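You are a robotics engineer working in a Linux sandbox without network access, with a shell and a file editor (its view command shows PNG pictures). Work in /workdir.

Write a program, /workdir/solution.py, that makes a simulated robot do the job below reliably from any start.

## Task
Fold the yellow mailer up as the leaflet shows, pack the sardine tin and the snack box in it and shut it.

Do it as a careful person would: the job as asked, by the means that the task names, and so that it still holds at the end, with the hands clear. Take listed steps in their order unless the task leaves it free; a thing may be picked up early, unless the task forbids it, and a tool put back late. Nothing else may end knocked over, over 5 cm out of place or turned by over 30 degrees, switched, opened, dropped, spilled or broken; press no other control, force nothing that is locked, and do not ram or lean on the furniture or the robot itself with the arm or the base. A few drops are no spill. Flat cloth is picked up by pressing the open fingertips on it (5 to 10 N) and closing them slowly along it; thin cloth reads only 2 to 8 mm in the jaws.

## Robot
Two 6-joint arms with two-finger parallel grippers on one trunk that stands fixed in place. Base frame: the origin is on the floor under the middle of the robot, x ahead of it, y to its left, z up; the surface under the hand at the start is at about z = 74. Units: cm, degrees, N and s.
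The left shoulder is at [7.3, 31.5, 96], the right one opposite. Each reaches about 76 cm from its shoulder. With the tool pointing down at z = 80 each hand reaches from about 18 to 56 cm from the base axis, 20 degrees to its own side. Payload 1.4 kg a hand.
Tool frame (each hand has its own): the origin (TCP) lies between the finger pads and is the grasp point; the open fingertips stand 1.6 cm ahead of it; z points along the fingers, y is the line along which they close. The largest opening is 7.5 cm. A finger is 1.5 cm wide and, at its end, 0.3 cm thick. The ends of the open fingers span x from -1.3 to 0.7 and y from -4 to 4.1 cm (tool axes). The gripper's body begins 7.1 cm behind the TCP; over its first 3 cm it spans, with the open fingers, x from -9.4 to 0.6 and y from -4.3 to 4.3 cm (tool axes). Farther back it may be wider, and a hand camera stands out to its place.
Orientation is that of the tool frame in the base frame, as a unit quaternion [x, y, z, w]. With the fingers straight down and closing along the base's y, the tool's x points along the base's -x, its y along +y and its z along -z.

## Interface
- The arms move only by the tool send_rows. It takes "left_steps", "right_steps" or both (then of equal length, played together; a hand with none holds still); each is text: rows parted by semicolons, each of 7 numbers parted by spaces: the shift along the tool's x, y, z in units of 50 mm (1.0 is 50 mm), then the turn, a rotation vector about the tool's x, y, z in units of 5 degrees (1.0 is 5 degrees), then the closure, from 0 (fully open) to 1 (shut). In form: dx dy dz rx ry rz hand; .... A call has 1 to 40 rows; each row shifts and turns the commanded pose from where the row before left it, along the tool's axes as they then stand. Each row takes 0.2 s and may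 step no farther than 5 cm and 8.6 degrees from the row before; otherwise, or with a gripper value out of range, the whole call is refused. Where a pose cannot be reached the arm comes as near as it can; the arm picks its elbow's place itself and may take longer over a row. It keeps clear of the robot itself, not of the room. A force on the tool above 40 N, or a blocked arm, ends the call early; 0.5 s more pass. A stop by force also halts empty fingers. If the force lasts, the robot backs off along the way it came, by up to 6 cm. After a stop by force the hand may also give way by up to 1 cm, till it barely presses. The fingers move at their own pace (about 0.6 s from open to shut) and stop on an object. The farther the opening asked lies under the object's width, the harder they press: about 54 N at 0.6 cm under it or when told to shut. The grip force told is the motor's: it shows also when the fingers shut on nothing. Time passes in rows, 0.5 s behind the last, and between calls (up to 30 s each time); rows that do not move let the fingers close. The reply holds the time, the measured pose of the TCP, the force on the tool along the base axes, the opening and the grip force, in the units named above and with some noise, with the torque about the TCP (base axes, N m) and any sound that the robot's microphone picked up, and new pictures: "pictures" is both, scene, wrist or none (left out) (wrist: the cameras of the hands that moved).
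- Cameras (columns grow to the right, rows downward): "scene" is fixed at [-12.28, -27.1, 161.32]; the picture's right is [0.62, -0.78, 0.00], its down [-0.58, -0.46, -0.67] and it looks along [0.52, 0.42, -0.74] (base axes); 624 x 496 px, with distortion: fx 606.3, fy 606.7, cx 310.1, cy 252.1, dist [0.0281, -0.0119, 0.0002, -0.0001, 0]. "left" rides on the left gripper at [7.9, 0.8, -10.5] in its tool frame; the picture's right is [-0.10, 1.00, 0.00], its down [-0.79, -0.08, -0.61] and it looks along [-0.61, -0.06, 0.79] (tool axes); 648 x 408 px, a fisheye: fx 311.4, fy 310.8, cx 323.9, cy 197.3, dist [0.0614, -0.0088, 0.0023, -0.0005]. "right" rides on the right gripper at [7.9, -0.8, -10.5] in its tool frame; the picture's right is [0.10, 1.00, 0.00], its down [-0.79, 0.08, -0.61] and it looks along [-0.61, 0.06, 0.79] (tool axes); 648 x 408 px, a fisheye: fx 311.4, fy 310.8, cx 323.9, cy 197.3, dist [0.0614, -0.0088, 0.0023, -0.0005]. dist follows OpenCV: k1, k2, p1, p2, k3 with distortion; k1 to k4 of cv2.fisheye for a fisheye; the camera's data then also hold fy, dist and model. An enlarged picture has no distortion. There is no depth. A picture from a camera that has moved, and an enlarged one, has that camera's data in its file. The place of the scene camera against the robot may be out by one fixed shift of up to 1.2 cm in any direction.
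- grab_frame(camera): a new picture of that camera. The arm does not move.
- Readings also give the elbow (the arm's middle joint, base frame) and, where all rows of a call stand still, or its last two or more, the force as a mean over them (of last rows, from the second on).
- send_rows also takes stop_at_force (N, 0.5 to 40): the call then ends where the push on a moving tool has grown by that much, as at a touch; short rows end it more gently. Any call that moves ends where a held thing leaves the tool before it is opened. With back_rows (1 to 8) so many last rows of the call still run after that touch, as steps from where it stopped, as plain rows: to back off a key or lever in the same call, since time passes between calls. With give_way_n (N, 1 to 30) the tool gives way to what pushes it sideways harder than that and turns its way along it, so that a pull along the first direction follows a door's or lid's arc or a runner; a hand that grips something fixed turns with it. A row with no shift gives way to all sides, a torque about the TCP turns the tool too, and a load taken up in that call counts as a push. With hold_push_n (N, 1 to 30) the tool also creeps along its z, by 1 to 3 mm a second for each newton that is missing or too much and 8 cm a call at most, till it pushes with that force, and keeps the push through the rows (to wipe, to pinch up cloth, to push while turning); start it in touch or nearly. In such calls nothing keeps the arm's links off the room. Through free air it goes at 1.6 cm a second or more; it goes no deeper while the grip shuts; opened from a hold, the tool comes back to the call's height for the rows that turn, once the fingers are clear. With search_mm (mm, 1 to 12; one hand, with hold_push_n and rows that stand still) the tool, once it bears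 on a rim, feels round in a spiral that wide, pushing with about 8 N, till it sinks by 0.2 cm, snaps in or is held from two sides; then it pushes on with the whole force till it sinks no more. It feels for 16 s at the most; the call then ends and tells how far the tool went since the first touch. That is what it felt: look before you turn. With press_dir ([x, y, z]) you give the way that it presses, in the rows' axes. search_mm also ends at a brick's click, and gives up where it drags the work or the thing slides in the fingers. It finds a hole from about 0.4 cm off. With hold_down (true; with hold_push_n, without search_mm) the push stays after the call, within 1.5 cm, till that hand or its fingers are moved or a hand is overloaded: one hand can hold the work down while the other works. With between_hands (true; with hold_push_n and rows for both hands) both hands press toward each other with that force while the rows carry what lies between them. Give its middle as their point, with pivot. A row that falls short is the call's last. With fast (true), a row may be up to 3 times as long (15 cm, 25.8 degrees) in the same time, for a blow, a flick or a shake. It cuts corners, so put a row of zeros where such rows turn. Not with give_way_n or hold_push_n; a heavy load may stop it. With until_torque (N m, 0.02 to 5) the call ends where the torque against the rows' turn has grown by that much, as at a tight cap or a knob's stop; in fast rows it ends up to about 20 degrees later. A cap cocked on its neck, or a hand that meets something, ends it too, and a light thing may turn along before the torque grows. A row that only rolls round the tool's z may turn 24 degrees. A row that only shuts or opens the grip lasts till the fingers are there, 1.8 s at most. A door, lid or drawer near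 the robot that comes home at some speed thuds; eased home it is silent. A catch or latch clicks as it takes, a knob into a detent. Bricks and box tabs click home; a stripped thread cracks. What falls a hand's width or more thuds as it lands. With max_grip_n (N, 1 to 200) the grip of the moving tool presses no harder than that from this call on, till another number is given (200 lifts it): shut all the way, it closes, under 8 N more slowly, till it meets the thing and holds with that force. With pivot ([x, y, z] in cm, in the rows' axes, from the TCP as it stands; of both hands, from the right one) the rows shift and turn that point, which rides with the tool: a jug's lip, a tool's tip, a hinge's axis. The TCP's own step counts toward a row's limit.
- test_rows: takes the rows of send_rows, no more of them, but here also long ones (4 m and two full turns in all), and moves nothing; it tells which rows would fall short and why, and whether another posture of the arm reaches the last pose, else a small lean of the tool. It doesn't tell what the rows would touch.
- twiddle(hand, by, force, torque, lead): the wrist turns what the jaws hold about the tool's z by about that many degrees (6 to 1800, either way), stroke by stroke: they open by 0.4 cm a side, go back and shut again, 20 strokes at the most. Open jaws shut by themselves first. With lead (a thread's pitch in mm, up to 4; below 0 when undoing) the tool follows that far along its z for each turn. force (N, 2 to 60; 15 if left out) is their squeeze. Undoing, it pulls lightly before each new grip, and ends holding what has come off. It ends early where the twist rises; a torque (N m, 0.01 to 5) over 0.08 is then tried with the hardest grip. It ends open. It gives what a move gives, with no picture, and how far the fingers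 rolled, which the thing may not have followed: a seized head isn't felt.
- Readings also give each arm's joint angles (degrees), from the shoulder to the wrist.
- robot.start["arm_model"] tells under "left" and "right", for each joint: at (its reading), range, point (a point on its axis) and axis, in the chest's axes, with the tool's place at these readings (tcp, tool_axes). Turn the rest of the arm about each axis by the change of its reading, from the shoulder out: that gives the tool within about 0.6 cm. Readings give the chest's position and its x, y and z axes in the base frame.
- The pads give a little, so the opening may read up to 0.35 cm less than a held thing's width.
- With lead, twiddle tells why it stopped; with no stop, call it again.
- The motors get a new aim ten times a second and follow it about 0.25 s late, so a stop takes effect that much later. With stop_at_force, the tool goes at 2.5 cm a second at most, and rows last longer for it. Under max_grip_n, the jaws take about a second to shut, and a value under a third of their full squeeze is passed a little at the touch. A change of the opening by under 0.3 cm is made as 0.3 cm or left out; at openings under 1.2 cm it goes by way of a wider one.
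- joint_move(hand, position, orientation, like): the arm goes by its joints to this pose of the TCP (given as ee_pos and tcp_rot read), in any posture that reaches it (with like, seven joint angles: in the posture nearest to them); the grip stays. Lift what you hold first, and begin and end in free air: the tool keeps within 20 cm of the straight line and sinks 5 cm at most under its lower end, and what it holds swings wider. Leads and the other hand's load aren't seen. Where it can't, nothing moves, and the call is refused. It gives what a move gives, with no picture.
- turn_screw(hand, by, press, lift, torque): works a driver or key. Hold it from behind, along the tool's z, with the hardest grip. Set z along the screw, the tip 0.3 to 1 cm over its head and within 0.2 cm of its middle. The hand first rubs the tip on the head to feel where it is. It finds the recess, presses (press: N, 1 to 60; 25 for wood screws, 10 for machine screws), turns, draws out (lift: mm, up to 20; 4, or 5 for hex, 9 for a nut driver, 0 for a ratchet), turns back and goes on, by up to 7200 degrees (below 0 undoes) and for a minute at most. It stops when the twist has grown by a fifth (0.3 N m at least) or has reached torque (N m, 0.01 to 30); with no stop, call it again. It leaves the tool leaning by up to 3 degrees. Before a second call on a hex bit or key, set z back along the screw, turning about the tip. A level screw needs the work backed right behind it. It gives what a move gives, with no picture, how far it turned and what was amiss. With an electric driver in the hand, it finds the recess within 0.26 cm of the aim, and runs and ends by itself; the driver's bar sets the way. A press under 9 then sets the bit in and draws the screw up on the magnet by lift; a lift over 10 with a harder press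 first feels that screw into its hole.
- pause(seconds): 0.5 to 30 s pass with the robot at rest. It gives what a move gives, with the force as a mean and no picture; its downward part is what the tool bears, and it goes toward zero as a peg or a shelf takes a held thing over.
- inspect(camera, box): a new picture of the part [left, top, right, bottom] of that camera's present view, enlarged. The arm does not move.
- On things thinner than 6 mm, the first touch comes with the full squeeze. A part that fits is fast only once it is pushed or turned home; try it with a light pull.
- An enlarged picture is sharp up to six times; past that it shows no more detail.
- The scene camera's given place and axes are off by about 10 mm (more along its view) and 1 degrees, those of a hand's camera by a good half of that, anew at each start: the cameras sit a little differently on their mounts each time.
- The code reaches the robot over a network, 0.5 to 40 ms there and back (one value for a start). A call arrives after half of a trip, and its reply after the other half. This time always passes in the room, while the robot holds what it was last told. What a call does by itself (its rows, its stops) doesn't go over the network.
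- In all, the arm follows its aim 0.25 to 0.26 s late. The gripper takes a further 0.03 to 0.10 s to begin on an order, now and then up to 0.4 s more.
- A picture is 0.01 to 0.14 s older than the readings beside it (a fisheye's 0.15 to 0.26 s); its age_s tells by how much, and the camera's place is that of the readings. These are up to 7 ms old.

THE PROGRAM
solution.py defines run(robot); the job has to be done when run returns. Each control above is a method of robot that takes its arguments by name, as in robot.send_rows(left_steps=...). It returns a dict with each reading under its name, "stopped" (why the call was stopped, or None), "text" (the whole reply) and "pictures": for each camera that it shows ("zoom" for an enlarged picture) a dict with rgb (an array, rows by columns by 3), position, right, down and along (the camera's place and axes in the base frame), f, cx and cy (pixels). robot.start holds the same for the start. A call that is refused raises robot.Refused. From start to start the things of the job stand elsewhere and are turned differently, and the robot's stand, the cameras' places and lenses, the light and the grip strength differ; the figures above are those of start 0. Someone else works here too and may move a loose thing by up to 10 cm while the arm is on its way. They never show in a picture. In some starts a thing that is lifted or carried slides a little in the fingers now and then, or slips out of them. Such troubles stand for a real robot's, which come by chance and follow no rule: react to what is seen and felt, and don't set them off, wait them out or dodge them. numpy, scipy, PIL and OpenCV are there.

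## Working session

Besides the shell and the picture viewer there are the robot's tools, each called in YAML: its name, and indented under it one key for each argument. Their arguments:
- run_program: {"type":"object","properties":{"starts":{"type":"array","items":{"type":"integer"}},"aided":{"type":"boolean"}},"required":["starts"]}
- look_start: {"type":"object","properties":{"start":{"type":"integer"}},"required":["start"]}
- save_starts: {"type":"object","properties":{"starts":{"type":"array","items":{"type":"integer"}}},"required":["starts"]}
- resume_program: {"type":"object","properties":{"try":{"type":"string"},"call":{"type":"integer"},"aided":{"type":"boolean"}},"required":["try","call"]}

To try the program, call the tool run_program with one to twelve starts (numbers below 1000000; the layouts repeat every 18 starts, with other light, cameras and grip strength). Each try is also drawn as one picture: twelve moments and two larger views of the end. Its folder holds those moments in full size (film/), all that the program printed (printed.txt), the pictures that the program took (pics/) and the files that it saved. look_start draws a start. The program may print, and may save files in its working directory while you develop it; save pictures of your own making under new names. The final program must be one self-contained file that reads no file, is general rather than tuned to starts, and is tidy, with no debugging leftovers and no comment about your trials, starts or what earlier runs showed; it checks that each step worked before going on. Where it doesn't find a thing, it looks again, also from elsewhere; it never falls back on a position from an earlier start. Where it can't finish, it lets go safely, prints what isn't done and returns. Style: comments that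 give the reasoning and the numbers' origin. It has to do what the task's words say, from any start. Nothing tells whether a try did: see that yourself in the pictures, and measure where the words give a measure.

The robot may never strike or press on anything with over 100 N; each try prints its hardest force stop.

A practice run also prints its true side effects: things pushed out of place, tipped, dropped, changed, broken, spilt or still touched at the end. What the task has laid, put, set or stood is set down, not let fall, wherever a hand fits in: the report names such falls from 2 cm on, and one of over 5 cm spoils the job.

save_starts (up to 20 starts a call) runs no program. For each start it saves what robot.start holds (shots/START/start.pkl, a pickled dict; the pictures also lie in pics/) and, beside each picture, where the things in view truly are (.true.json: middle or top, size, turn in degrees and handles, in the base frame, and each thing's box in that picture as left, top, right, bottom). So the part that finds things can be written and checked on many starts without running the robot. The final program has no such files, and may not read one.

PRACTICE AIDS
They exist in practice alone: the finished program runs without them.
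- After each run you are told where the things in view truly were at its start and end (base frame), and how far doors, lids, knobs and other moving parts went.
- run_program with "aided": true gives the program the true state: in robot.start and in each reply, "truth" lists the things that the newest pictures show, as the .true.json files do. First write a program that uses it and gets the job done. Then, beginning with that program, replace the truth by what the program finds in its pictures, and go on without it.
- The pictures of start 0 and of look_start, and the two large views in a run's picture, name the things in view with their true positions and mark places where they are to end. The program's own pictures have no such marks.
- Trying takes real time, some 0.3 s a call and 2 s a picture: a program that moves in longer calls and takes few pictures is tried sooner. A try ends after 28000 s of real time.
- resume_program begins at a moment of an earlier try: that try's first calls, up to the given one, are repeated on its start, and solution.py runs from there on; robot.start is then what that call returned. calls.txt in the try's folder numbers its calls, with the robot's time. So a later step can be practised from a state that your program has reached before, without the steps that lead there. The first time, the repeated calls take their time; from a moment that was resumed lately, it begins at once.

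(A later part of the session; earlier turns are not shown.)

```bash
cd /workdir && cat src/p3_vision.py src/p4_ways.py
```

```text
# ---------------------------------------------------------------- seeing

def camera_pose(picture):
    axes = np.array([picture["right"], picture["down"], picture["along"]]).T
    return pose(picture["position"], Rotation.from_matrix(axes).as_matrix())


# The bench as a map: x and y of its cells, 1 cm each.
MAP_X, MAP_Y = np.arange(-10.0, 96), np.arange(-75.0, 76)


class View:
    """A picture, the pose of its camera, and which of its pixels have which thing's colour."""

    def __init__(self, picture, arm=None):
        self.lens, self.arm = picture, arm
        self.camera, self.q = (arm.camera(), arm.q) if arm else (camera_pose(picture), None)
        self.blank = None       # the flat blank's frame as this camera saw it, and at which of its places
        self.rgb = cv2.GaussianBlur(picture["rgb"].astype(np.float32), (0, 0), 0.7)
        hue, saturation, value = np.moveaxis(cv2.cvtColor(self.rgb, cv2.COLOR_RGB2HSV), -1, 0)
        self.yellow = (hue > 33) & (hue < 68) & (saturation > 0.55) & (value > 40)
        self.green = (hue > 80) & (hue < 175) & (saturation > 0.1) & (saturation < 0.6) & (value > 45)
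        self.blue = ((hue > 200) & (hue < 240) & (value > 70)) * saturation
        self.red = (((hue < 13) | (hue > 340)) & (value > 30)) * saturation
        self.dark = (value < 85) & ~(self.yellow | self.green)          # a hand, mostly

    def project(self, points, camera=None):
        x, y, z = np.moveaxis(apply(inv(self.camera if camera is None else camera), points), -1, 0)
        k, r = self.lens.get("dist", np.zeros(5)), np.hypot(x, y) + 1e-9
        if self.lens.get("model") == "fisheye":
            t = np.arctan2(r, z)
            scale = t * np.polyval([k[3], k[2], k[1], k[0], 1], t * t) / r
        else:
            z = np.maximum(z, 0.7 * r)          # what lies far outside stays outside
            scale = np.polyval([k[1], k[0], 1], (r / z) ** 2) / z
        f = self.lens["f"]
        return np.stack([f * x * scale + self.lens["cx"], self.lens.get("fy", f) * y * scale + self.lens["cy"]], -1)

    def at(self, layer, points):
        """The layer's values where the points show; 0 outside the picture."""
        return self.at_pixels(layer, self.project(points))

    @staticmethod
    def at_pixels(layer, u):
        return map_coordinates(layer.astype(np.float32), [u[..., 1], u[..., 0]], order=1)

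    def from_above(self, layer, z=TABLE, xs=MAP_X, ys=MAP_Y):
        return self.at(layer, np.stack([*np.meshgrid(xs, ys, indexing="ij"), np.full((len(xs), len(ys)), z)], -1))


def footprint(frame, xs=MAP_X, ys=MAP_Y):
    """The cells that the flat blank covers."""
    return panel_at(apply(inv(frame), np.stack([*np.meshgrid(xs, ys, indexing="ij"), np.zeros((len(xs), len(ys)))], -1))) >= 0


def draw_panels():
    """The flat blank at 20 pixels a cm, each panel drawn with its number."""
    image = np.full((1400, 1400), -1, np.int16)
    for number, (*_, outline) in enumerate(PANELS.values()):
        cv2.fillPoly(image, [np.round(np.array(outline)[:, ::-1] * 20 + 700).astype(np.int32)], number)
    return image


def panel_at(points):
    i = np.clip(np.round(points[..., :2] * 20 + 700), 0, 1399).astype(int)
    return PANEL_IMAGE[i[..., 0], i[..., 1]]


def edge_samples():
    """Points every 0.6 cm along all panels' edges: panel's number, point, direction, outward direction."""
    found = []
    for number, (*_, outline) in enumerate(PANELS.values()):
        corners = np.c_[outline, np.zeros(len(outline))]
        sense = np.sign(np.cross(corners, np.roll(corners, -1, 0))[:, 2].sum())
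        for a, b in zip(corners, np.roll(corners, -1, 0)):
            along = (b - a) / length(b - a)
            for t in np.linspace(0, 1, int(length(b - a) / 0.6) + 2)[1:-1]:
                found.append((number, a + t * (b - a), along, sense * np.cross(along, [0, 0, 1])))
    return [np.array(column) for column in zip(*found)]


PANEL_IMAGE = draw_panels()
EDGE_PANEL, EDGE_POINT, EDGE_ALONG, EDGE_OUT = edge_samples()


def find_blank(views, near=None):
    """The flat blank's frame to 1 cm and 2 degrees: its shape is to be yellow, a band round it not."""
    seen = np.clip(sum(v.from_above(1.0 * v.yellow - v.green, TABLE + CARD) for v in views), -1, 1).astype(np.float32)
    cells, best = np.arange(-34.0, 35), (-np.inf,)
    for angle in np.arange(-180, 180, 4) if near is None else heading(near) + np.arange(-30, 31, 3):
        inside = footprint(flat(0, 0, angle), cells, cells).astype(np.float32)
        score = cv2.filter2D(seen, -1, 2 * inside - cv2.dilate(inside, np.ones((7, 7))), borderType=cv2.BORDER_CONSTANT)
        i, j = np.unravel_index(score.argmax(), score.shape)
        best = max(best, (score[i, j] / inside.sum(), MAP_X[i], MAP_Y[j], angle))
    return flat(*best[1:]) if best[0] > 0.4 else None


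class Item:
    """One of the goods. Both are 2 cm high; patch is the size of what has its colour, seen from above."""

    def __init__(self, name, colour, patch, width, grip, coloured_sides):
        self.name, self.colour, self.patch, self.width, self.grip = name, colour, patch, width, grip
        self.coloured_sides, self.frame = coloured_sides, None


def colour_patches(view, colour, z):
    """Outlines, seen from above at the height z, of what has the colour fully or, as under glare, faintly."""
    xs, ys = np.arange(12, 85, 0.15), np.arange(-65, 75, 0.15)
    strength = view.from_above(getattr(view, colour), z, xs, ys)
    for least in (0.33, 0.14):
        mask = cv2.morphologyEx((strength > least).astype(np.uint8), cv2.MORPH_OPEN, np.ones((3, 3)))
        for contour in cv2.findContours(cv2.morphologyEx(mask, cv2.MORPH_CLOSE, np.ones((9, 9))), cv2.RETR_EXTERNAL,
                                        cv2.CHAIN_APPROX_SIMPLE)[0]:
            j, i, columns, rows = cv2.boundingRect(contour)
            if 25 < cv2.contourArea(contour) * 0.15 ** 2 < 200 and (strength[i:i + rows, j:j + columns] > 0.33).mean() > 0.08:
                yield (cv2.convexHull(contour)[:, 0, ::-1] * 0.15 + [xs[0], ys[0]]).astype(np.float32)


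def find_item(view, item, level=0.0, expected=False):
    """The item's frame, with X along it, and by how many cm its size is off; None if it doesn't show whole."""
    eye, z, found = view.camera[:3, 3], TABLE + level + 2, []
    for shape in colour_patches(view, item.colour, z):
        if item.coloured_sides:         # the top is where the outline, laid on the top's and on the foot's level, overlaps
            foot = (eye[:2] + (shape - eye[:2]) * (eye[2] - z + 2) / (eye[2] - z)).astype(np.float32)
            area, shape = cv2.intersectConvexConvex(shape, foot)
            if area < 20:
                continue
        (x, y), (a, b), angle = cv2.minAreaRect(shape)
        frame = flat(x, y, angle if a > b else angle + 90, TABLE + level)
        off = max(abs(max(a, b) - item.patch[0]), abs(min(a, b) - item.patch[1]))
        if expected and length(item.frame[:2, 3] - [x, y]) < 4:
            off /= 2
        else:
            # A can's side may have the same size and colour, but its lid, not the bench, shows behind it.
            around = [[7.2 * np.clip(1.5 * cosd(t), -1, 1), 4 * np.clip(1.5 * sind(t), -1, 1), 2] for t in range(0, 360, 9)]
            usual = view.green | view.yellow | view.dark | (getattr(view, item.colour) > 0.33)
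            off += 5 * (1 - view.at(usual, apply(frame, around)).mean()) + 9 * (length(eye[:2] - [x, y]) > 1.7 * (eye[2] - z))
        if off < 0.8 + 0.012 * length(eye - frame[:3, 3]):
            found.append((off, frame))
    return min(found, key=lambda f: f[0])[::-1] if found else None


def panel_frames(angles):
    placed = fold(angles)
    return np.array([placed[name] for name in PANELS])


def outline(frames, eye):
    """The edge samples that stand against the background as seen from the eye (mailer's frame)."""
    F = frames[EDGE_PANEL]
    along, out = (np.einsum("nij,nj->ni", F[:, :3, :3], v) for v in (EDGE_ALONG, EDGE_OUT))
    ray = np.einsum("nij,nj->ni", F[:, :3, :3], EDGE_POINT) + F[:, :3, 3] - eye
    facing = (ray * F[:, :3, 2]).sum(1) / length(ray)
    flat_points = EDGE_POINT + np.outer(facing < 0, [0, 0, CARD])        # on the face that is seen
    ray += F[:, :3, 2] * flat_points[:, 2:]
    side = np.cross(ray, along)
    side *= (np.sign((side * out).sum(1)) / length(side))[:, None]
    free = np.abs(facing) > 0.2
    for number, frame in enumerate(frames):
        start = apply(inv(frame), eye)
        for offset in (0.35, 0.8):
            d = (ray + offset * side) @ frame[:3, :3]
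            t = (CARD / 2 - start[2]) / (d[:, 2] + 1e-9)
            free &= (t < 0) | (panel_at(start + t[:, None] * d) != number)
    return EDGE_PANEL[free], flat_points[free], side[free]


def mismatch(view, frame, angles):
    """The number of pixels that are yellow outside the mailer's model, or neither yellow nor a hand inside it."""
    inside = np.zeros(view.yellow.shape, np.uint8)
    for number, placed in enumerate(panel_frames(angles)):
        pixels = view.project(apply(frame @ placed @ pose([0, 0, CARD / 2]), EDGE_POINT[EDGE_PANEL == number]))
        cv2.fillPoly(inside, [np.round(pixels).astype(np.int32)], 1)
    return np.count_nonzero(np.where(inside, ~(view.yellow | view.dark), view.yellow))


def scan_angles(view, frame, angles, creases):
    """Tries each crease at every 8 degrees. Where the picture doesn't tell, it keeps its expected angle."""
    for name in creases:
        best = min((angles[name], *range(0, 105, 8)),
                   key=lambda a: mismatch(view, frame, {**angles, name: a}) + 150 * (a != angles[name]))
        angles = {**angles, name: best}
    return angles


def find_edges(view, pixels, normals, reach):
    """Where, within reach along each normal, the card's yellow ends against something that is no hand."""
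    s = np.arange(-reach - 4, reach + 4.01, 0.5)
    line = pixels[:, None] + s[None, :, None] * normals[:, None]
    R, G, B = (map_coordinates(view.rgb[..., c], [line[..., 1], line[..., 0]], order=1, cval=np.nan) for c in range(3))
    yellow = np.minimum(R, G) - B
    inner, outer = np.s_[:, :-16], np.s_[:, 16:]
    drop = np.nan_to_num(yellow[:, 6:-10] - yellow[:, 10:-6]) * (yellow[inner] > 35) * (yellow[outer] < 0.35 * yellow[inner])
    drop *= (G[outer] > 0.45 * G[inner]) | (G[outer] > 1.15 * R[outer])
    k, i = np.clip(drop.argmax(1), 1, drop.shape[1] - 2), np.arange(len(pixels))
    a, b, c = drop[i, k - 1], drop[i, k], drop[i, k + 1]
    found = (b > 14) & (a > 0) & (c > 0) & (b >= a) & (b >= c)
    return pixels + (s[8:-8][k] + 0.25 * (a - c) / np.where(found, a - 2 * b + c - 1e-6, 1))[:, None] * normals, found


# count: how many of the outline's points lie on an edge in the picture; share: of all that are in sight.
Fit = namedtuple("Fit", "frame angles count share")


def fit_outline(view, frame, angles, spread, loose, reaches):
    """Moves the mailer's frame and its loose creases till its outline lies on the picture's edges.

    spread (x, y, z, three turns) and loose {crease: degrees} tell how far off these may be."""
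    x, spread = np.zeros(6 + len(loose)), np.r_[spread, list(loose.values())]

    def model(x):
        return frame @ twist(x[:6]), {**angles, **{name: angles[name] + d for name, d in zip(loose, x[6:])}}

    def show(x, panels, points, shift=0):
        moved, turned = model(x)
        F = panel_frames(turned)[panels]
        return view.project(apply(moved, np.einsum("nij,nj->ni", F[:, :3, :3], points) + F[:, :3, 3] + shift))

    for reach in reaches:
        moved, turned = model(x)
        panels, points, sides = outline(panel_frames(turned), apply(inv(moved), view.camera[:3, 3]))
        pixels = show(x, panels, points)
        normals = show(x, panels, points, 0.05 * sides) - pixels
        normals /= length(normals)[:, None]
        edges, found = find_edges(view, pixels, normals, reach)
        in_sight = np.minimum(*(view.at_pixels(~view.dark, pixels + k * normals) for k in (-4, 5))) > 0.5
        panels, points, edges, normals = panels[found], points[found], edges[found], normals[found]
        soft = max(0.5, reach / 6)
        for _ in range(4):          # Gauss-Newton; points far off count less
            pixels = show(x, panels, points)
            miss = ((edges - pixels) * normals).sum(1)
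            J = np.array([((show(x + 0.01 * e, panels, points) - pixels) * normals).sum(1) / 0.01 for e in np.eye(len(x))]).T
            weight = 1 / (1 + (miss / soft) ** 2) / (3 * soft) ** 2         # neighbouring points err together
            H = J.T @ (J * weight[:, None]) + np.diag(spread ** -2.0)
            x = x + np.linalg.solve(H, J.T @ (weight * miss) - x / spread ** 2)
    count = int((np.abs(miss) < 1.5).sum())
    return Fit(*model(x), count, count / max(1, (in_sight | found).sum()))


def find_fingertips(views, mount, opening):
    """Each open finger's end in the tool frame and in the picture. Of all the pictures only the fingers stay dark."""
    bright, tips = np.percentile([v.rgb[..., 1] for v in views], 75, axis=0).astype(np.float32), []
    for sign in (1, -1):
        point = np.array([0.65, sign * (opening / 2 + 0.1), 1.55])
        u, v = np.round(views[0].project(point, mount)).astype(int)
        patch = cv2.resize(bright[v - 32:v + 40, u - 34:u + 34], None, fx=6, fy=6)
        blobs = cv2.connectedComponents((patch < (np.percentile(patch[-40:], 15) + np.median(patch[:60])) / 2).astype(np.uint8))[1]
        if blobs[-1].any():
            finger = blobs == np.bincount(blobs[-1][blobs[-1] > 0]).argmax()
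            row = np.flatnonzero(finger.any(1))[0]
            column = np.nonzero(finger[row:row + 12])[1].mean()
            tips.append((point, np.array([u - 34 + (column + 0.5) / 6 - 0.5, v - 32 + row / 6 - 0.5])))
    return tips


def calibrate(arms, views, places):
    """Fits both arms to what their cameras saw of the blank, and gives the blank's places more exactly."""
    views = {arm: [view for view in views if view.arm is arm] for arm in arms}
    tips = {arm: find_fingertips(views[arm], arm.mount, 7.5) for arm in arms}
    weights = {view: weight_torques(*chain(arm.sign, view.q)) for arm in arms for view in views[arm]}

    def blanks(x):
        return [frame @ flat(*d, 0) for frame, d in zip(places, x[48:].reshape(-1, 3))]

    def misses(x):
        out, where = [0.1 * x[48:]], blanks(x)
        for arm, fit in zip(arms, x[:48].reshape(2, 24)):
            mount = arm.mount @ twist(fit[6:12])
            for view in views[arm]:
                if view.blank:
                    D = inv(arm.model(view.q, weights[view], fit)) @ where[view.blank[1]] @ inv(mount @ view.blank[0])
                    out += [D[:3, 3] / 0.06, np.degrees(cv2.Rodrigues(D[:3, :3])[0].ravel()) / 0.15]
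            out += [(fit - FIT_MEAN) / FIT_SPREAD] + [(views[arm][0].project(p, mount) - pixel) / 0.5 for p, pixel in tips[arm]]
        return np.concatenate(out)

    best = least_squares(misses, np.concatenate([arm.fit for arm in arms] + [np.zeros(3 * len(places))]),
                         loss="soft_l1", f_scale=3, max_nfev=15)
    calibrate.rms = np.sqrt(np.mean(best.fun ** 2))
    if np.mean(best.fun ** 2) > 4:
        raise Trouble("the views of the blank don't agree")
    for arm, fit in zip(arms, best.x[:48].reshape(2, 24)):
        arm.refit(fit)
        for view in views[arm]:
            view.camera = arm.model(view.q, weights[view], fit) @ arm.mount @ twist(fit[6:12])
    return blanks(best.x)


# ---------------------------------------------------------------- strokes
# All in the mailer's frame and for the left hand; the right hand's are their mirror images.

def across(lean=0.0, pitch=0.0):
    """Jaws closing along X. The wrist leans to the hand's own side and, by pitch, toward the lid."""
    return rot(y=pitch) @ rot(-lean) @ rot(z=-90) @ DOWN


def along(lean=0.0, pitch=0.0):
    """The same with the jaws closing along Y."""
    return rot(-lean) @ rot(y=pitch) @ DOWN


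def slanted(elevation, azimuth=0.0, spin=0.0):
    """Fingers coming in low from the side, the wrist swung toward the front by azimuth."""
    return rot(z=azimuth) @ along(90 - elevation) @ rot(z=-spin)


def finger(gap, side, x=0.1):
    """The inner edge of one finger's end. For across, side 1 is the finger nearer the lid."""
    return [x, side * gap / 2, 1.6]


def rolled(angle):
    """The floor tipped up about the back crease."""
    return about([HALF_X, 0, CARD / 2], rot(y=angle))


def heeled(angle):
    """The mailer tipped about the floor's edge on the hand's own side, which lifts the other side."""
    return about([0, 10.32, 0], rot(-angle))


def overlook(swing, y=0, distance=20):
    """The camera looks at the whole mailer from 30 cm away, from the side and by swing from the front."""
    return way([1, y, 5], rot(z=swing) @ across(28), 7.5, pt=[-2, 0, distance]).but(pt=TIP)


def beside():
    """High beside the mailer: the way from one stroke to the next leads through here."""
    return way([-2, 27, 14], rot(z=30) @ across(30), 3)


def pinch(pitch, x=-5.4, z=CARD, gap=7.5, press=0):
    """One fingertip on the floor next to the front crease, the other beyond the front wall's edge."""
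    return way([x, 3, z], across(0, pitch), gap, [0, 0, -press], finger(gap, 1))


def wall_grip(angle, gap=None, back=0.0):
    """The front wall between the pads. The hand leans to its own side to leave the middle free."""
    return way([-HALF_X, 4.2 + back * sind(42), 2.55 + back * cosd(42)], across(42), gap).moved(
        about([-HALF_X, 0, CARD / 2], rot(y=angle - 90)))


def lid_push(angle, r, y, off, elevation, azimuth):
    """Shut fingers behind the lid, r cm from the back crease."""
    return way(on_panel("back", {"back": angle}, HALF_X + r, y, off), slanted(elevation, azimuth), 0)


# They go in flat under the wing and stand up as the lid comes over; the last column is the
# angle to which the holding hand leans the front wall meanwhile, to keep out of the lid's way.
LID_PUSH = [(50, 15, 9.8, 1.5, 17, 0, 105), (75, 14.3, 8.8, 1, 20, 3, 105), (100, 13, 8, 0.7, 28, 6, 90),
            (115, 12, 7.5, 0.6, 40, 8, 75), (128, 11, 7.5, 0.5, 52, 10, 60), (138, 9.6, 7.5, 0.4, 58, 10, 50),
            (147, 8.5, 7.5, 0.3, 62, 10, 46)]


def back_ear_push(wall, angle, u, r, off, azimuth):
    """Shut fingers on the back ear, u cm from its crease and r cm above the floor."""
    point = on_panel("left back ear", {"back": wall, "left back ear": angle}, HALF_X + r, 10 + u, off)
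    return way(point, slanted(30, azimuth, 10), 0)


def front_ear_push(angle, u, off, azimuth):
    point = on_panel("left front ear", {"front": 90, "left front ear": angle}, -HALF_X - 3, 10 + u, off)
    return way(point, slanted(42, azimuth, -90), 0)


# A crease keeps a little over half of its greatest bend, so the ears go to 160 to stay at 90.
# The back ear is pushed low down, where the push doesn't bend its wall back.
BACK_EAR = [(0, 8, 1.5, 1.8, 2), (0, 4.2, 1.5, 1.8, 2), (30, 4.2, 1.5, 0.8, 10), (60, 4.2, 1.5, 0.6, 18),
            (90, 4.2, 1.4, 0.4, 25), (120, 4.2, 1.4, 0.3, 28), (145, 4.3, 1.4, 0.4, 30), (160, 4.4, 1.4, 0.5, 32)]
FRONT_EAR = [(0, 8, 1.6, 5), (0, 4, 1.6, 5), (30, 4.1, 0.6, 5), (60, 4.2, 0.6, 3), (90, 4.2, 0.6, 0),
             (120, 4.2, 0.5, -3), (145, 4.3, 0.4, -6), (160, 4.4, 0.3, -8)]


def side_push(outer, over, u, off, lean, gap, pitch, x):
    """The leading finger under the inner wall, u cm from its crease; over is the bend of both top creases."""
    top = min(0.72 * over, 92)
    point = on_panel("left inner", {"left outer": outer, "left top": top, "left inner": over - top}, x, 17.31 + u, off)
    return way(point, along(lean, pitch), gap, [0, 0, -3 * (over > 80)], finger(gap, -1))


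# The shut fingers raise the side; then they open, so that the trailing one stays outside the
# outer wall while the leading one draws the inner wall over and down.
SIDE_PUSH = [(20, 0, 4.4, 1.5, 55, 0, -22, 1), (40, 0, 4.5, 0.7, 55, 0, -28, 1.5), (65, 0, 4.6, 0.3, 52, 0, -38, 2.2),
             (92, 0, 4.6, 0.1, 46, 3, -45, 2.5), (90, 35, 4.6, 0.1, 40, 6, -45, 2.5), (90, 65, 4.6, 0, 32, 7, -45, 2.5),
             (90, 90, 4.6, 0, 25, 7.2, -45, 2.5), (90, 112, 4.7, 0, 18, 6.5, -45, 2.5),
             (90, 135, 4.9, 0, 10, 5, -45, 2.5), (90, 152, 5.2, 0, 3, 3.8, -45, 2.5)]


def side_catch(y):
    """For a side that has been bent before: the trailing finger raises the outer wall, the other passes over."""
    return way([2.5, y, 3.8], along(52, -45), 7.5, pt=finger(7.5, 1))


def side_grip(gap, z, y=9.9, press=0, pt=TIP):
    """The jaws astride the doubled side wall, so low that the palm lies just over its top."""
    return way([2.5, y, z], along(0, -45), gap).but(force=[0, 0, -press], pt=pt)


PALM = [0.6, 0, -7.1]


def wing_push(angle, u, off, gap, lid=0, push=0):
    """The finger nearer the front leads the wing round; the lid gives way by the angle lid meanwhile."""
    point = on_panel("left wing", {"back": 88.5, "lid": lid, "left wing": angle}, LID_CREASE + 5.2, 9.21 + u, off)
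    return way(point, across(72), gap, [-push * cosd(angle), -push * sind(angle), 0], finger(gap, -1))


WING_PUSH = [(0, 8, 1.6, 5), (0, 4, 1.6, 5), (20, 4.2, 0.3, 6, 13, 4), (45, 4.2, 0.3, 7, 16, 4), (70, 4.2, 0.3, 7.5, 11, 4),
             (95, 4.1, 0.3, 7.5, 3, 4), (120, 4, 0.2, 6.2, 0, 4), (145, 4, 0.1, 4.2, 0, 4)]


def wing_pinch(gap):
    """The wing and the lid between the pads."""
    return way([6.3, 5.2, 11.6], across(72), gap)


def backstop(push=0.0):
    """Shut fingers behind the back wall, so that the mailer can't slide away from the lid's hand."""
    return way([6.9, 1.2, 3.1], slanted(20), 0, [-push, 0, 0])


def lid_angles(lid, tuck=0):
    return {"back": 89.5, "lid": lid, "tuck": tuck}


def tuck_grip(angle, gap=None, back=0.0):
    """The tuck flap of the upright lid between the pads, turned to the angle."""
    lying = way([TUCK_CREASE + 3.3 + back * sind(35), 5.3 + back * cosd(35), CARD / 2], rot(y=90) @ across(55) @ rot(z=180), gap)
    return lying.moved(fold(lid_angles(0, angle))["tuck"]).but(torque=[0, -0.2 * angle / 80, 0])


def corner_pinch(lid, tuck, up=0, share=0.6, a=4.0, off=0.0):
    """The front fingertip on the tuck flap, the rear one on the lid a cm from their crease, or lifted by up.

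    The force is a share of what the two creases' moments (up to 0.22 N m) ask for."""
    u = 3.7
    p = on_panel("tuck", lid_angles(lid, tuck), TUCK_CREASE + u, -3, off)
    d = on_panel("lid", lid_angles(lid, tuck), TUCK_CREASE - a, -3, off) - p
    gap, turn = min(7.5, length(d)), lid + tuck
    normal = np.interp(tuck, [41, 80, 110], [0, 16, 22]) / u
    lengthwise = (np.interp(lid, [0, 20, 70], [0, 16, 22]) - normal * (u + 11.92 * cosd(tuck))) / (11.92 * sind(tuck))
    force = [-share * (normal * cosd(turn) + lengthwise * sind(turn)), 0, 0.7 * (lengthwise * cosd(turn) - normal * sind(turn))]
    return way(p, across(25, -np.degrees(np.arctan2(d[2], d[0])) - up), gap, force, finger(gap, -1, 0.6))


# First the front finger alone pushes, then both pinch the corner, which bends the flap far enough
# (105 degrees) for its end to pass inside the front wall.
CORNER = [(10, 45, 85), (20, 50, 70), (29, 55, 55), (35, 65, 40), (39, 80, 22), (42, 95, 8), (46, 105, 0, 0.5),
          (52, 107, 0, 0.3, 4.3), (58, 107, 0, 0.3, 4.6), (64, 107, 0, 0.3, 5), (69, 104, 0, 0.3, 5.5)]


def lid_drive(lid, x, z, gap, press):
    """The front fingertip waits at the rim while the hand pitches, so that the rear one takes the lid down."""
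    height = CARD / 2 - (x - HALF_X) * cosd(lid - 0.5) - (z - 6.44) * sind(lid - 0.5)
    pitch = np.degrees(np.arccos(np.clip(height / gap, -1, 1))) - lid
    return way([x, -3, z], across(25, pitch), gap, [0, 0, -press], finger(gap, -1, 0.6))


DRIVE = [(75, -5.6, 7, 6, 2), (81, -6.2, 6.9, 6.3, 3), (85, -6.8, 6.6, 7.2, 3), (89, -7, 6.3, 7.5, 3)]


def lid_press(press, z=6.6):
    """Both fingertips on the shut lid, near its front edge."""
    return way([-3.5, 0, z], across(15), 2, [0, 0, -press])
```

```bash
cd /workdir && sed -n 1,380p src/p5_job.py
```

```text
# ---------------------------------------------------------------- the job

# Views of the blank that tell most about the arms: the tool's lean away from the shoulder, its
# lean to the outside, its roll, and the distance from the TCP to the blank.
FIRST_VIEWS = [(-10, 0, 0, 17), (-10, -20, -50, 15), (-25, 30, 50, 15), (-25, 0, 100, 15)]
SECOND_VIEWS = [(-10, -20, -100, 15), (-25, 0, -100, 15), (-10, 30, -50, 15), (-30, 50, 60, 20), (-40, 30, 100, 15),
                (-10, 0, 100, 15)]
LOOKOUTS = {38: 40, 20: 40, 56: 40, 67: 29}         # y: x of a hand that looks over the bench; it sees best 7 cm farther in
CARRY = 2.6         # cm over the bench: just enough to pass over the other item
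# The hand's outermost points: the camera, the fingers' sloping backs, their outer sides and their ends.
HAND_CORNERS = np.array([[x, sign * y, z] for x, y, z in ((9.8, 1.5, -10.5), (9.8, 1.5, -13.5), (-9.4, 5, -5), (-4.6, 5, -2.7),
                                                          (0.7, 6.2, -5), (0, 4, 1.6)) for sign in (1, -1)])


class Job(Rig):

    def __init__(self, robot):
        super().__init__(robot)
        self.box = None                                 # the mailer's frame
        self.angles = dict.fromkeys(PANELS, 0.0)        # its creases
        self.holder = self.offset = None                # the arm that holds the front wall, and how exactly
        self.locked = False                             # from then on the front wall stands by itself
        self.items = [Item("sardine tin", "blue", (9.9, 5.1), 5.6, 25, False), Item("snack box", "red", (11.5, 5.2), 5.2, 9, True)]
        self.free = self.room = None                    # where the bench is bare, and how far that reaches
        self.views, self.places = [], []                # pictures of the flat blank, and where it lay for them

    # ---- moving in the mailer's frame

    def other(self, arm):
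        return self.right if arm is self.left else self.left

    def placed(self, plan):
        return {arm: [(w if arm.sign > 0 else w.mirrored()).moved(self.box) for w in (ways if isinstance(ways, list) else [ways])]
                for arm, ways in plan.items()}

    def go(self, arm, ways, **options):
        return self.move(self.placed({arm: ways}), **options)

    def reach(self, arm, ways, **options):
        return self.settle(self.placed({arm: ways}), **options)

    def travel(self, arm, ways):
        self.fly(arm, self.placed({arm: ways})[arm])

    def wait(self, seconds):
        self.call("pause", seconds=seconds)

    def where(self, arm, point=TIP):
        """A point of the tool in the mailer's frame."""
        return apply(inv(self.box) @ arm.true(), point)

    def rest(self, *arms):
        """High and to its own side, out of the other arm's way."""
        for arm in arms:
            w = way([30, 38 * arm.sign, TABLE + 20], rot(z=-30 * arm.sign) @ DOWN, 7.5)
            if length(arm.aim.point - w.point) > 0.5:
                self.fly(arm, w)

    # ---- looking

    def look(self, arm):
        self.move({arm: arm.aim}, still=2)          # the picture is a quarter of a second old
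        return View(self.call("grab_frame", camera=arm.name)["pictures"][arm.name], arm)

    def look_from_scene(self):
        return View(self.call("grab_frame", camera="scene")["pictures"]["scene"])

    def viewpoint(self, arm, target, lean, aside, roll, distance):
        toward = np.degrees(np.arctan2(target[1] - 30 * arm.sign, target[0] - 6))
        R = rot(z=toward) @ rot(y=lean) @ rot(-aside * arm.sign) @ rot(z=roll * arm.sign) @ DOWN
        return way(target, R, 7.5, pt=[-4, 0, distance]).but(pt=TIP)

    def look_out(self, y):
        arm = self.left if y > 0 else self.right
        w = way([LOOKOUTS[abs(y)], abs(y), TABLE + 25], rot(z=0.55 * abs(y)) @ across(8, -10), 7.5)
        self.rest(self.other(arm))
        self.fly(arm, w if y > 0 else w.mirrored())
        return self.look(arm)

    def search(self):
        self.views, self.places = [self.look_from_scene()] + [self.look(arm) for arm in self.arms], []
        self.views += [self.look_out(38), self.look_out(-38)]
        self.rest(self.right)
        self.views.append(self.look_from_scene())
        self.box = find_blank(self.views)
        if self.box is None:
            raise Trouble("the mailer is not to be seen")

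    def survey(self, viewpoints):
        """Both cameras look at the flat blank from several sides, to learn where the hands truly are."""
        views = []
        for arm in self.arms:
            for viewpoint in viewpoints:
                targets = [self.box[:3, 3] * (1 - t) + t * np.array([38, 5 * arm.sign, TABLE]) for t in (0, 0.4, 0.8)]
                ways = [w for w in (self.viewpoint(arm, p + [2, 0, 0], *viewpoint) for p in targets) if arm.margin(w) > 6]
                if not ways:
                    continue
                self.fly(arm, ways[0])
                view = self.look(arm)
                views.append(view)
                fit = fit_outline(view, self.box, {}, [3, 3, 3, 6, 6, 6], {}, (48, 24, 12, 6, 3))
                if fit.count >= 90:
                    view.blank = inv(view.camera) @ fit.frame, len(self.places)
            if sum(bool(view.blank) for view in views if view.arm is arm) < len(viewpoints) / 2:
                raise Trouble("the blank doesn't show well enough")
            self.rest(arm)
        self.places = calibrate(self.arms, self.views + views, self.places + [self.box])
        self.views += views
        self.box = self.places[-1]

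    def measure(self, view, loose):
        """Fits the mailer's model to the picture; if that fails from where it should be, then from places round it."""
        def fit_from(frame):
            spread = [2, 2, 0.1, 0.3, 0.3, 5]
            frame = fit_outline(view, frame, self.angles, spread, loose, (32, 16, 8)).frame
            return fit_outline(view, frame, scan_angles(view, frame, self.angles, loose), spread, loose, (16, 8, 4))

        fit = fit_from(self.box)
        if fit.share < 0.6:
            shifts = range(-12, 13, 3)
            around = [self.box @ flat(*change, 0) for change in product(shifts, shifts, range(-60, 61, 15))]
            around.sort(key=lambda frame: mismatch(view, frame, self.angles))
            fit = max([fit] + [fit_from(frame) for frame in around[:3]], key=lambda f: f.count)
        self.fit = fit
        if fit.count < 50 or fit.share < 0.4:
            return False
        self.box, self.angles = flat(*fit.frame[:2, 3], heading(fit.frame)), fit.angles
        return True

    def locate(self, arm, *creases, y=0):
        """Looks at the mailer (at its side, with y), and corrects its frame and the angles of these creases."""
        swing = np.interp(self.box[0, 3], [31, 39], [5, 35])
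        for w in (overlook(swing, y), overlook(swing - 12, y + 3, 23)):
            self.fly(arm, (w if arm.sign > 0 else w.mirrored()).moved(pose(self.box[:3, 3])))
            view = self.look(arm)
            if self.measure(view, dict.fromkeys(creases, 6)):
                if self.holder:
                    self.note_grip()
                return view
        raise Trouble("the mailer is not where it should be")

    def require(self, crease, least):
        if self.angles[crease] < least:
            raise Trouble(f"the {crease} crease is bent by only {self.angles[crease]:.0f} degrees")

    # ---- holding and moving the mailer

    def farthest(self, turn):
        """The greatest x at which the flat blank, so turned, keeps 1.5 cm off what stands behind it."""
        return self.room["far"] - 1.5 - (EDGE_POINT @ rot(z=turn)[0]).max()

    def drag(self, x, y, turn):
        """A fingertip of each hand presses on a side wall of the flat blank, and together they slide it."""
        def touch(frame, arm, z=CARD, press=0):
            w = way([0, 0, z], rot(z=20) @ across(25), 0, [0, 0, -press], [0.65, 0, 1.6])
            return (w if arm.sign > 0 else w.mirrored()).moved(pose(apply(frame, [3, 13.5 * arm.sign, 0])))

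        for arm in self.arms:
            self.fly(arm, touch(self.box, arm, 9))
        self.settle({arm: touch(self.box, arm, 1) for arm in self.arms})
        self.move({arm: touch(self.box, arm, press=9) for arm in self.arms}, step=0.2, still=1)
        legs = 1 + int(max(abs(turn - heading(self.box)) / 8, length(self.box[:2, 3] - [x, y]) / 3))
        extra = {arm: np.zeros(3) for arm in self.arms}
        for x, y, turn in np.linspace([*self.box[:2, 3], heading(self.box)], [x, y, turn], legs + 1)[1:]:
            self.box = flat(min(x, self.farthest(turn)), y, turn)
            plan = {arm: touch(self.box, arm, press=9) for arm in self.arms}
            # Each hand pulls against the bench's friction, some 0.55 of its push, and harder when it lags.
            for arm, w in plan.items():
                extra[arm][:2] = np.clip(extra[arm] + 0.7 * (arm.aim.point - apply(arm.true(), w.pt)), -3, 3)[:2]
                ahead = w.point - arm.aim.point
                w.force += 5 * ahead / max(0.5, length(ahead)) + extra[arm]
            self.move(plan, step=0.8)
        self.move({arm: touch(self.box, arm, press=2) for arm in self.arms}, still=1)
        self.move({arm: touch(self.box, arm, 9) for arm in self.arms})
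        self.rest(*self.arms)

    def bring(self, x, y, turn):
        """Drags the blank till it lies there; the fingers may slip on it."""
        goal = min(x, self.farthest(turn)), y
        for _ in range(5):
            self.locate(self.right, "front")
            self.rest(self.right)
            if length(self.box[:2, 3] - goal) < 1.8 and abs(heading(self.box) - turn) < 7:
                return
            self.drag(*goal, turn)
        raise Trouble("the blank doesn't follow the fingers")

    def implied(self):
        """The mailer's frame as the holding hand's pose implies it."""
        grip = wall_grip(self.angles["front"]) if self.holder.sign > 0 else wall_grip(self.angles["front"]).mirrored()
        frame, crease = self.holder.true() @ inv(grip.T), [-HALF_X, grip.point[1], CARD / 2]
        turn = np.degrees(np.arctan2(-frame[0, 1], frame[1, 1]))
        return flat(*(apply(frame, crease) - rot(z=turn) @ crease)[:2], turn)

    def note_grip(self):
        self.offset = inv(self.box) @ self.implied()

    def follow(self):
        self.box = self.implied() @ inv(self.offset)

    def held(self, angle=90, motion=np.eye(4)):
        """The holding hand's way for the front wall at this angle and the mailer so moved."""
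        self.angles["front"] = angle
        return wall_grip(angle).moved(motion @ (self.offset if self.holder.sign > 0 else MIRROR @ self.offset @ MIRROR))

    def take_hold(self, arm):
        gap = 3 if self.angles["front"] > 85 else 5.8
        angle = min(90, self.angles["front"] + 15)
        over = wall_grip(angle, gap).moved(about([-HALF_X, 0, 0], rot(y=angle - 90)) @ pose([0, 0, 6]) @ about([-HALF_X, 0, 0], rot(y=90 - angle)))
        self.travel(arm, [over.moved(pose([0, 3, 6])), over])
        self.reach(arm, wall_grip(angle, gap), step=2)
        self.jaws(arm, 0)
        if not 0.1 < arm.opening < 0.5:
            raise Trouble("the front wall is not between the fingers")
        self.holder, self.angles["front"] = arm, angle
        self.note_grip()

    def let_go(self):
        arm = self.holder
        self.reach(arm, self.held())
        self.follow()
        self.jaws(arm, 2.8)
        self.holder = None
        self.go(arm, wall_grip(90, back=12))

    def carry(self, x, y, turn, angle=90):
        lifted = self.held(angle, pose([0, 0, 0.4]))
        self.go(self.holder, lifted)
        self.box = flat(x, y, turn)
        self.go(self.holder, lifted, step=1, turn=2)
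        self.reach(self.holder, self.held(angle))
        self.follow()

    def work_place(self, arm):
        """The mailer's y at which the arm has room to come in low from its side."""
        return np.clip(self.room["left"] - 42, -12, -2) if arm is self.left else np.clip(self.room["right"] + 39, 2, 8)

    def hold_for(self, arm, x, y=None, turn=None, angle=90):
        """The other hand holds the mailer where this one can work on it."""
        if self.holder is arm:
            self.let_go()
            self.travel(arm, beside())
        if self.holder is None:
            self.locate(self.other(arm), *[] if self.locked else ["front"])
            self.take_hold(self.other(arm))
        self.carry(x, self.work_place(arm) if y is None else y, -2 * arm.sign if turn is None else turn, angle)

    # ---- folding

    def raise_front_wall(self):
        """A flat wall can't be got under. So the jaws span it from crease to edge and tip it up, a little more each time."""
        arm = self.left
        for _ in range(10):
            self.locate(self.right, "front")
            self.rest(self.right)
            if self.angles["front"] > 52:
                return
            tip = 28 if self.angles["front"] < 5 else 48
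            self.travel(arm, pinch(-4.5, z=9))
            self.reach(arm, pinch(-4.5, z=1))
            self.go(arm, pinch(-4.5, press=25), step=0.1)
            self.jaws(arm, 2, 12)
            gap = arm.opening
            x = self.where(arm, pinch(0, gap=gap).pt)[0]
            self.go(arm, pinch(tip, x, gap=gap, press=25 - tip / 5).but(gap=2), turn=3)
            self.wait(4)
            self.angles["front"] = 0.55 * self.angles["front"] + (12 if tip < 40 else 24 if gap > 5.5 else 48)
            self.go(arm, [pinch(0, x, press=10), pinch(0, z=0.8)], max_grip_n=200)
            self.travel(arm, pinch(0, z=9))
            self.rest(arm)
        raise Trouble("the front wall stays down")

    def break_back_crease(self):
        """One hand pins the back wall while the other tips the floor up; laid down again, the lid stands off the bench."""
        arm = self.right
        if self.holder:
            self.carry(min(38.5, self.farthest(-2)), -2, -2)
        else:
            self.bring(38.5, -2, -2)
            self.take_hold(self.left)
            self.reach(self.left, self.held())
        self.locate(arm, "back")
        pin = way([9.7, 6.5, CARD], across(25), 0)
        self.travel(arm, [beside(), pin.moved(pose([0, 6, 10]))])
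        self.reach(arm, pin.moved(pose([0, 0, 1])))
        self.go(arm, pin.but(force=[0, 0, -16]), step=0.15)
        # The front wall leans outward meanwhile, which keeps its hand off the other one.
        ways = [self.held(wall, rolled(floor)) for floor, wall in ((12, 78), (25, 66), (40, 56), (55, 48), (70, 44))]
        self.go(self.holder, ways, step=1.5, turn=3)
        self.wait(8)
        self.go(self.holder, ways[3:1:-1], step=1.5, turn=3)
        self.go(arm, [pin, pin.moved(pose([-1, 13, 11]))])
        self.go(self.holder, ways[1::-1], step=1.5, turn=3)
        self.reach(self.holder, self.held())
        self.follow()
        self.angles["back"] = 28
        self.locate(arm, "back")
        self.require("back", 18)

    def raise_back_wall(self):
        """The lid is pushed over to 145 degrees and kept there, so that the back wall stays nearly upright."""
        arm = self.right
        self.hold_for(arm, 41, turn=-15, angle=100)
        self.locate(arm, "back")
        start = self.angles["back"] + 2
        entry = [lid_push(start, 15, y, 2.2, 16, 0) for y in (17.5, 10.5)]
        self.travel(arm, [beside(), entry[0].moved(pose([-3, 3, 6]))])
        self.reach(arm, entry[0])
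        self.go(arm, entry[1], step=1.5)
        rows = [row for row in LID_PUSH if row[0] > start + 10]
        last = lid_push(149, 8.3, 7.5, 0, 62, 10).but(force=[-1.5, 0, -3])
        self.move(self.placed({arm: [lid_push(*row[:6]) for row in rows] + [last],
                               self.holder: [self.held(row[6]) for row in rows]}), step=1.5, turn=4)
        self.wait(20)
        rows = LID_PUSH[-2:0:-1]
        self.move(self.placed({arm: [lid_push(*row[:6]) for row in rows],
                               self.holder: [self.held(min(90, row[6])) for row in rows]}), step=2)
        self.go(arm, lid_push(75, 14.3, 20, 1, 20, 3))
        self.reach(self.holder, self.held())
        self.follow()
        self.angles["back"] = 80
        self.travel(arm, beside())
        self.locate(arm, "back")
        self.require("back", 73)

    def fold_ears(self, arm):
        self.hold_for(arm, 39)
        self.locate(arm, "back")
        self.travel(arm, [beside(), way([-8, 19, 6], slanted(42, 5, -90), 0)])
        ways = [front_ear_push(*row) for row in FRONT_EAR]
        self.reach(arm, ways[0])
        self.go(arm, ways[1:], step=1.5, still=12)
        self.go(arm, ways[-2:3:-1] + [way([-1, 14, 5], slanted(42, 0, -90))], step=2)
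        self.angles[arm.name + " front ear"] = 88
        self.follow()
        self.travel(arm, [way([-1, 20, 9], slanted(42, 0, -60)), way([9, 22, 7], slanted(30, 2, 10))])
        ways = [back_ear_push(self.angles["back"], *row) for row in BACK_EAR]
        self.reach(arm, ways[0])
        self.go(arm, ways[1:], step=1.5, still=12)
        self.go(arm, ways[-2:3:-1] + [way([0, 14, 4], slanted(30, 20, 10)), way([2, 19, 5], slanted(28, 8, 5))], step=2)
        self.angles[arm.name + " back ear"] = 88
        self.follow()
        self.travel(arm, beside())
        ears = arm.name + " front ear", arm.name + " back ear"
        self.locate(arm, "back", *ears, y=7)
        for ear in ears:
            self.require(ear, 62)

    def straighten_back_wall(self, arm):
        """An ear can't be rolled in while its wall leans by more than 8 degrees."""
        ways = [way([x, y, 3.5], slanted(24), 0) for x, y in ((9.5, 18), (9.5, 8.5), (6.5, 8.5))]
        self.travel(arm, [beside(), way([9.5, 19, 7], slanted(32), 0)])
        self.go(arm, ways[:2])
        self.go(arm, ways[2].but(force=[-3, 0, 0]), step=0.5)
        self.wait(5)
        self.go(arm, ways[1::-1])
        self.angles["back"] = 84
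        self.follow()

    def roll_side(self, arm):
        creases = [f"{arm.name} {name}" for name in ("outer", "inner", "top")]
        if self.angles[creases[0]]:         # an earlier attempt may have left it bent
            self.hold_for(arm, 39)
            self.locate(arm, "back", *creases, y=7)
        if self.angles["back"] < 86:
            self.straighten_back_wall(arm)
        else:
            self.travel(arm, beside())
        ways = [side_push(*row) for row in SIDE_PUSH]
        if self.angles[creases[1]] + self.angles[creases[2]] > 55:
            ways = [side_catch(y) for y in (22, 10.8)] + ways[6:]
            self.travel(arm, ways[0])
        else:
            self.travel(arm, way([1, 27, 6], along(58, -22), 0))
            self.go(self.holder, self.held(90, heeled(10)), step=1, turn=2)
            self.reach(arm, way([1, 26, 1.2], along(58, -22)))
            self.go(arm, way([1, 21.8, 1.2], along(58, -22)))
        self.angles.update(zip(creases, (48, 55, 35)))          # as it springs back unless it is locked
```

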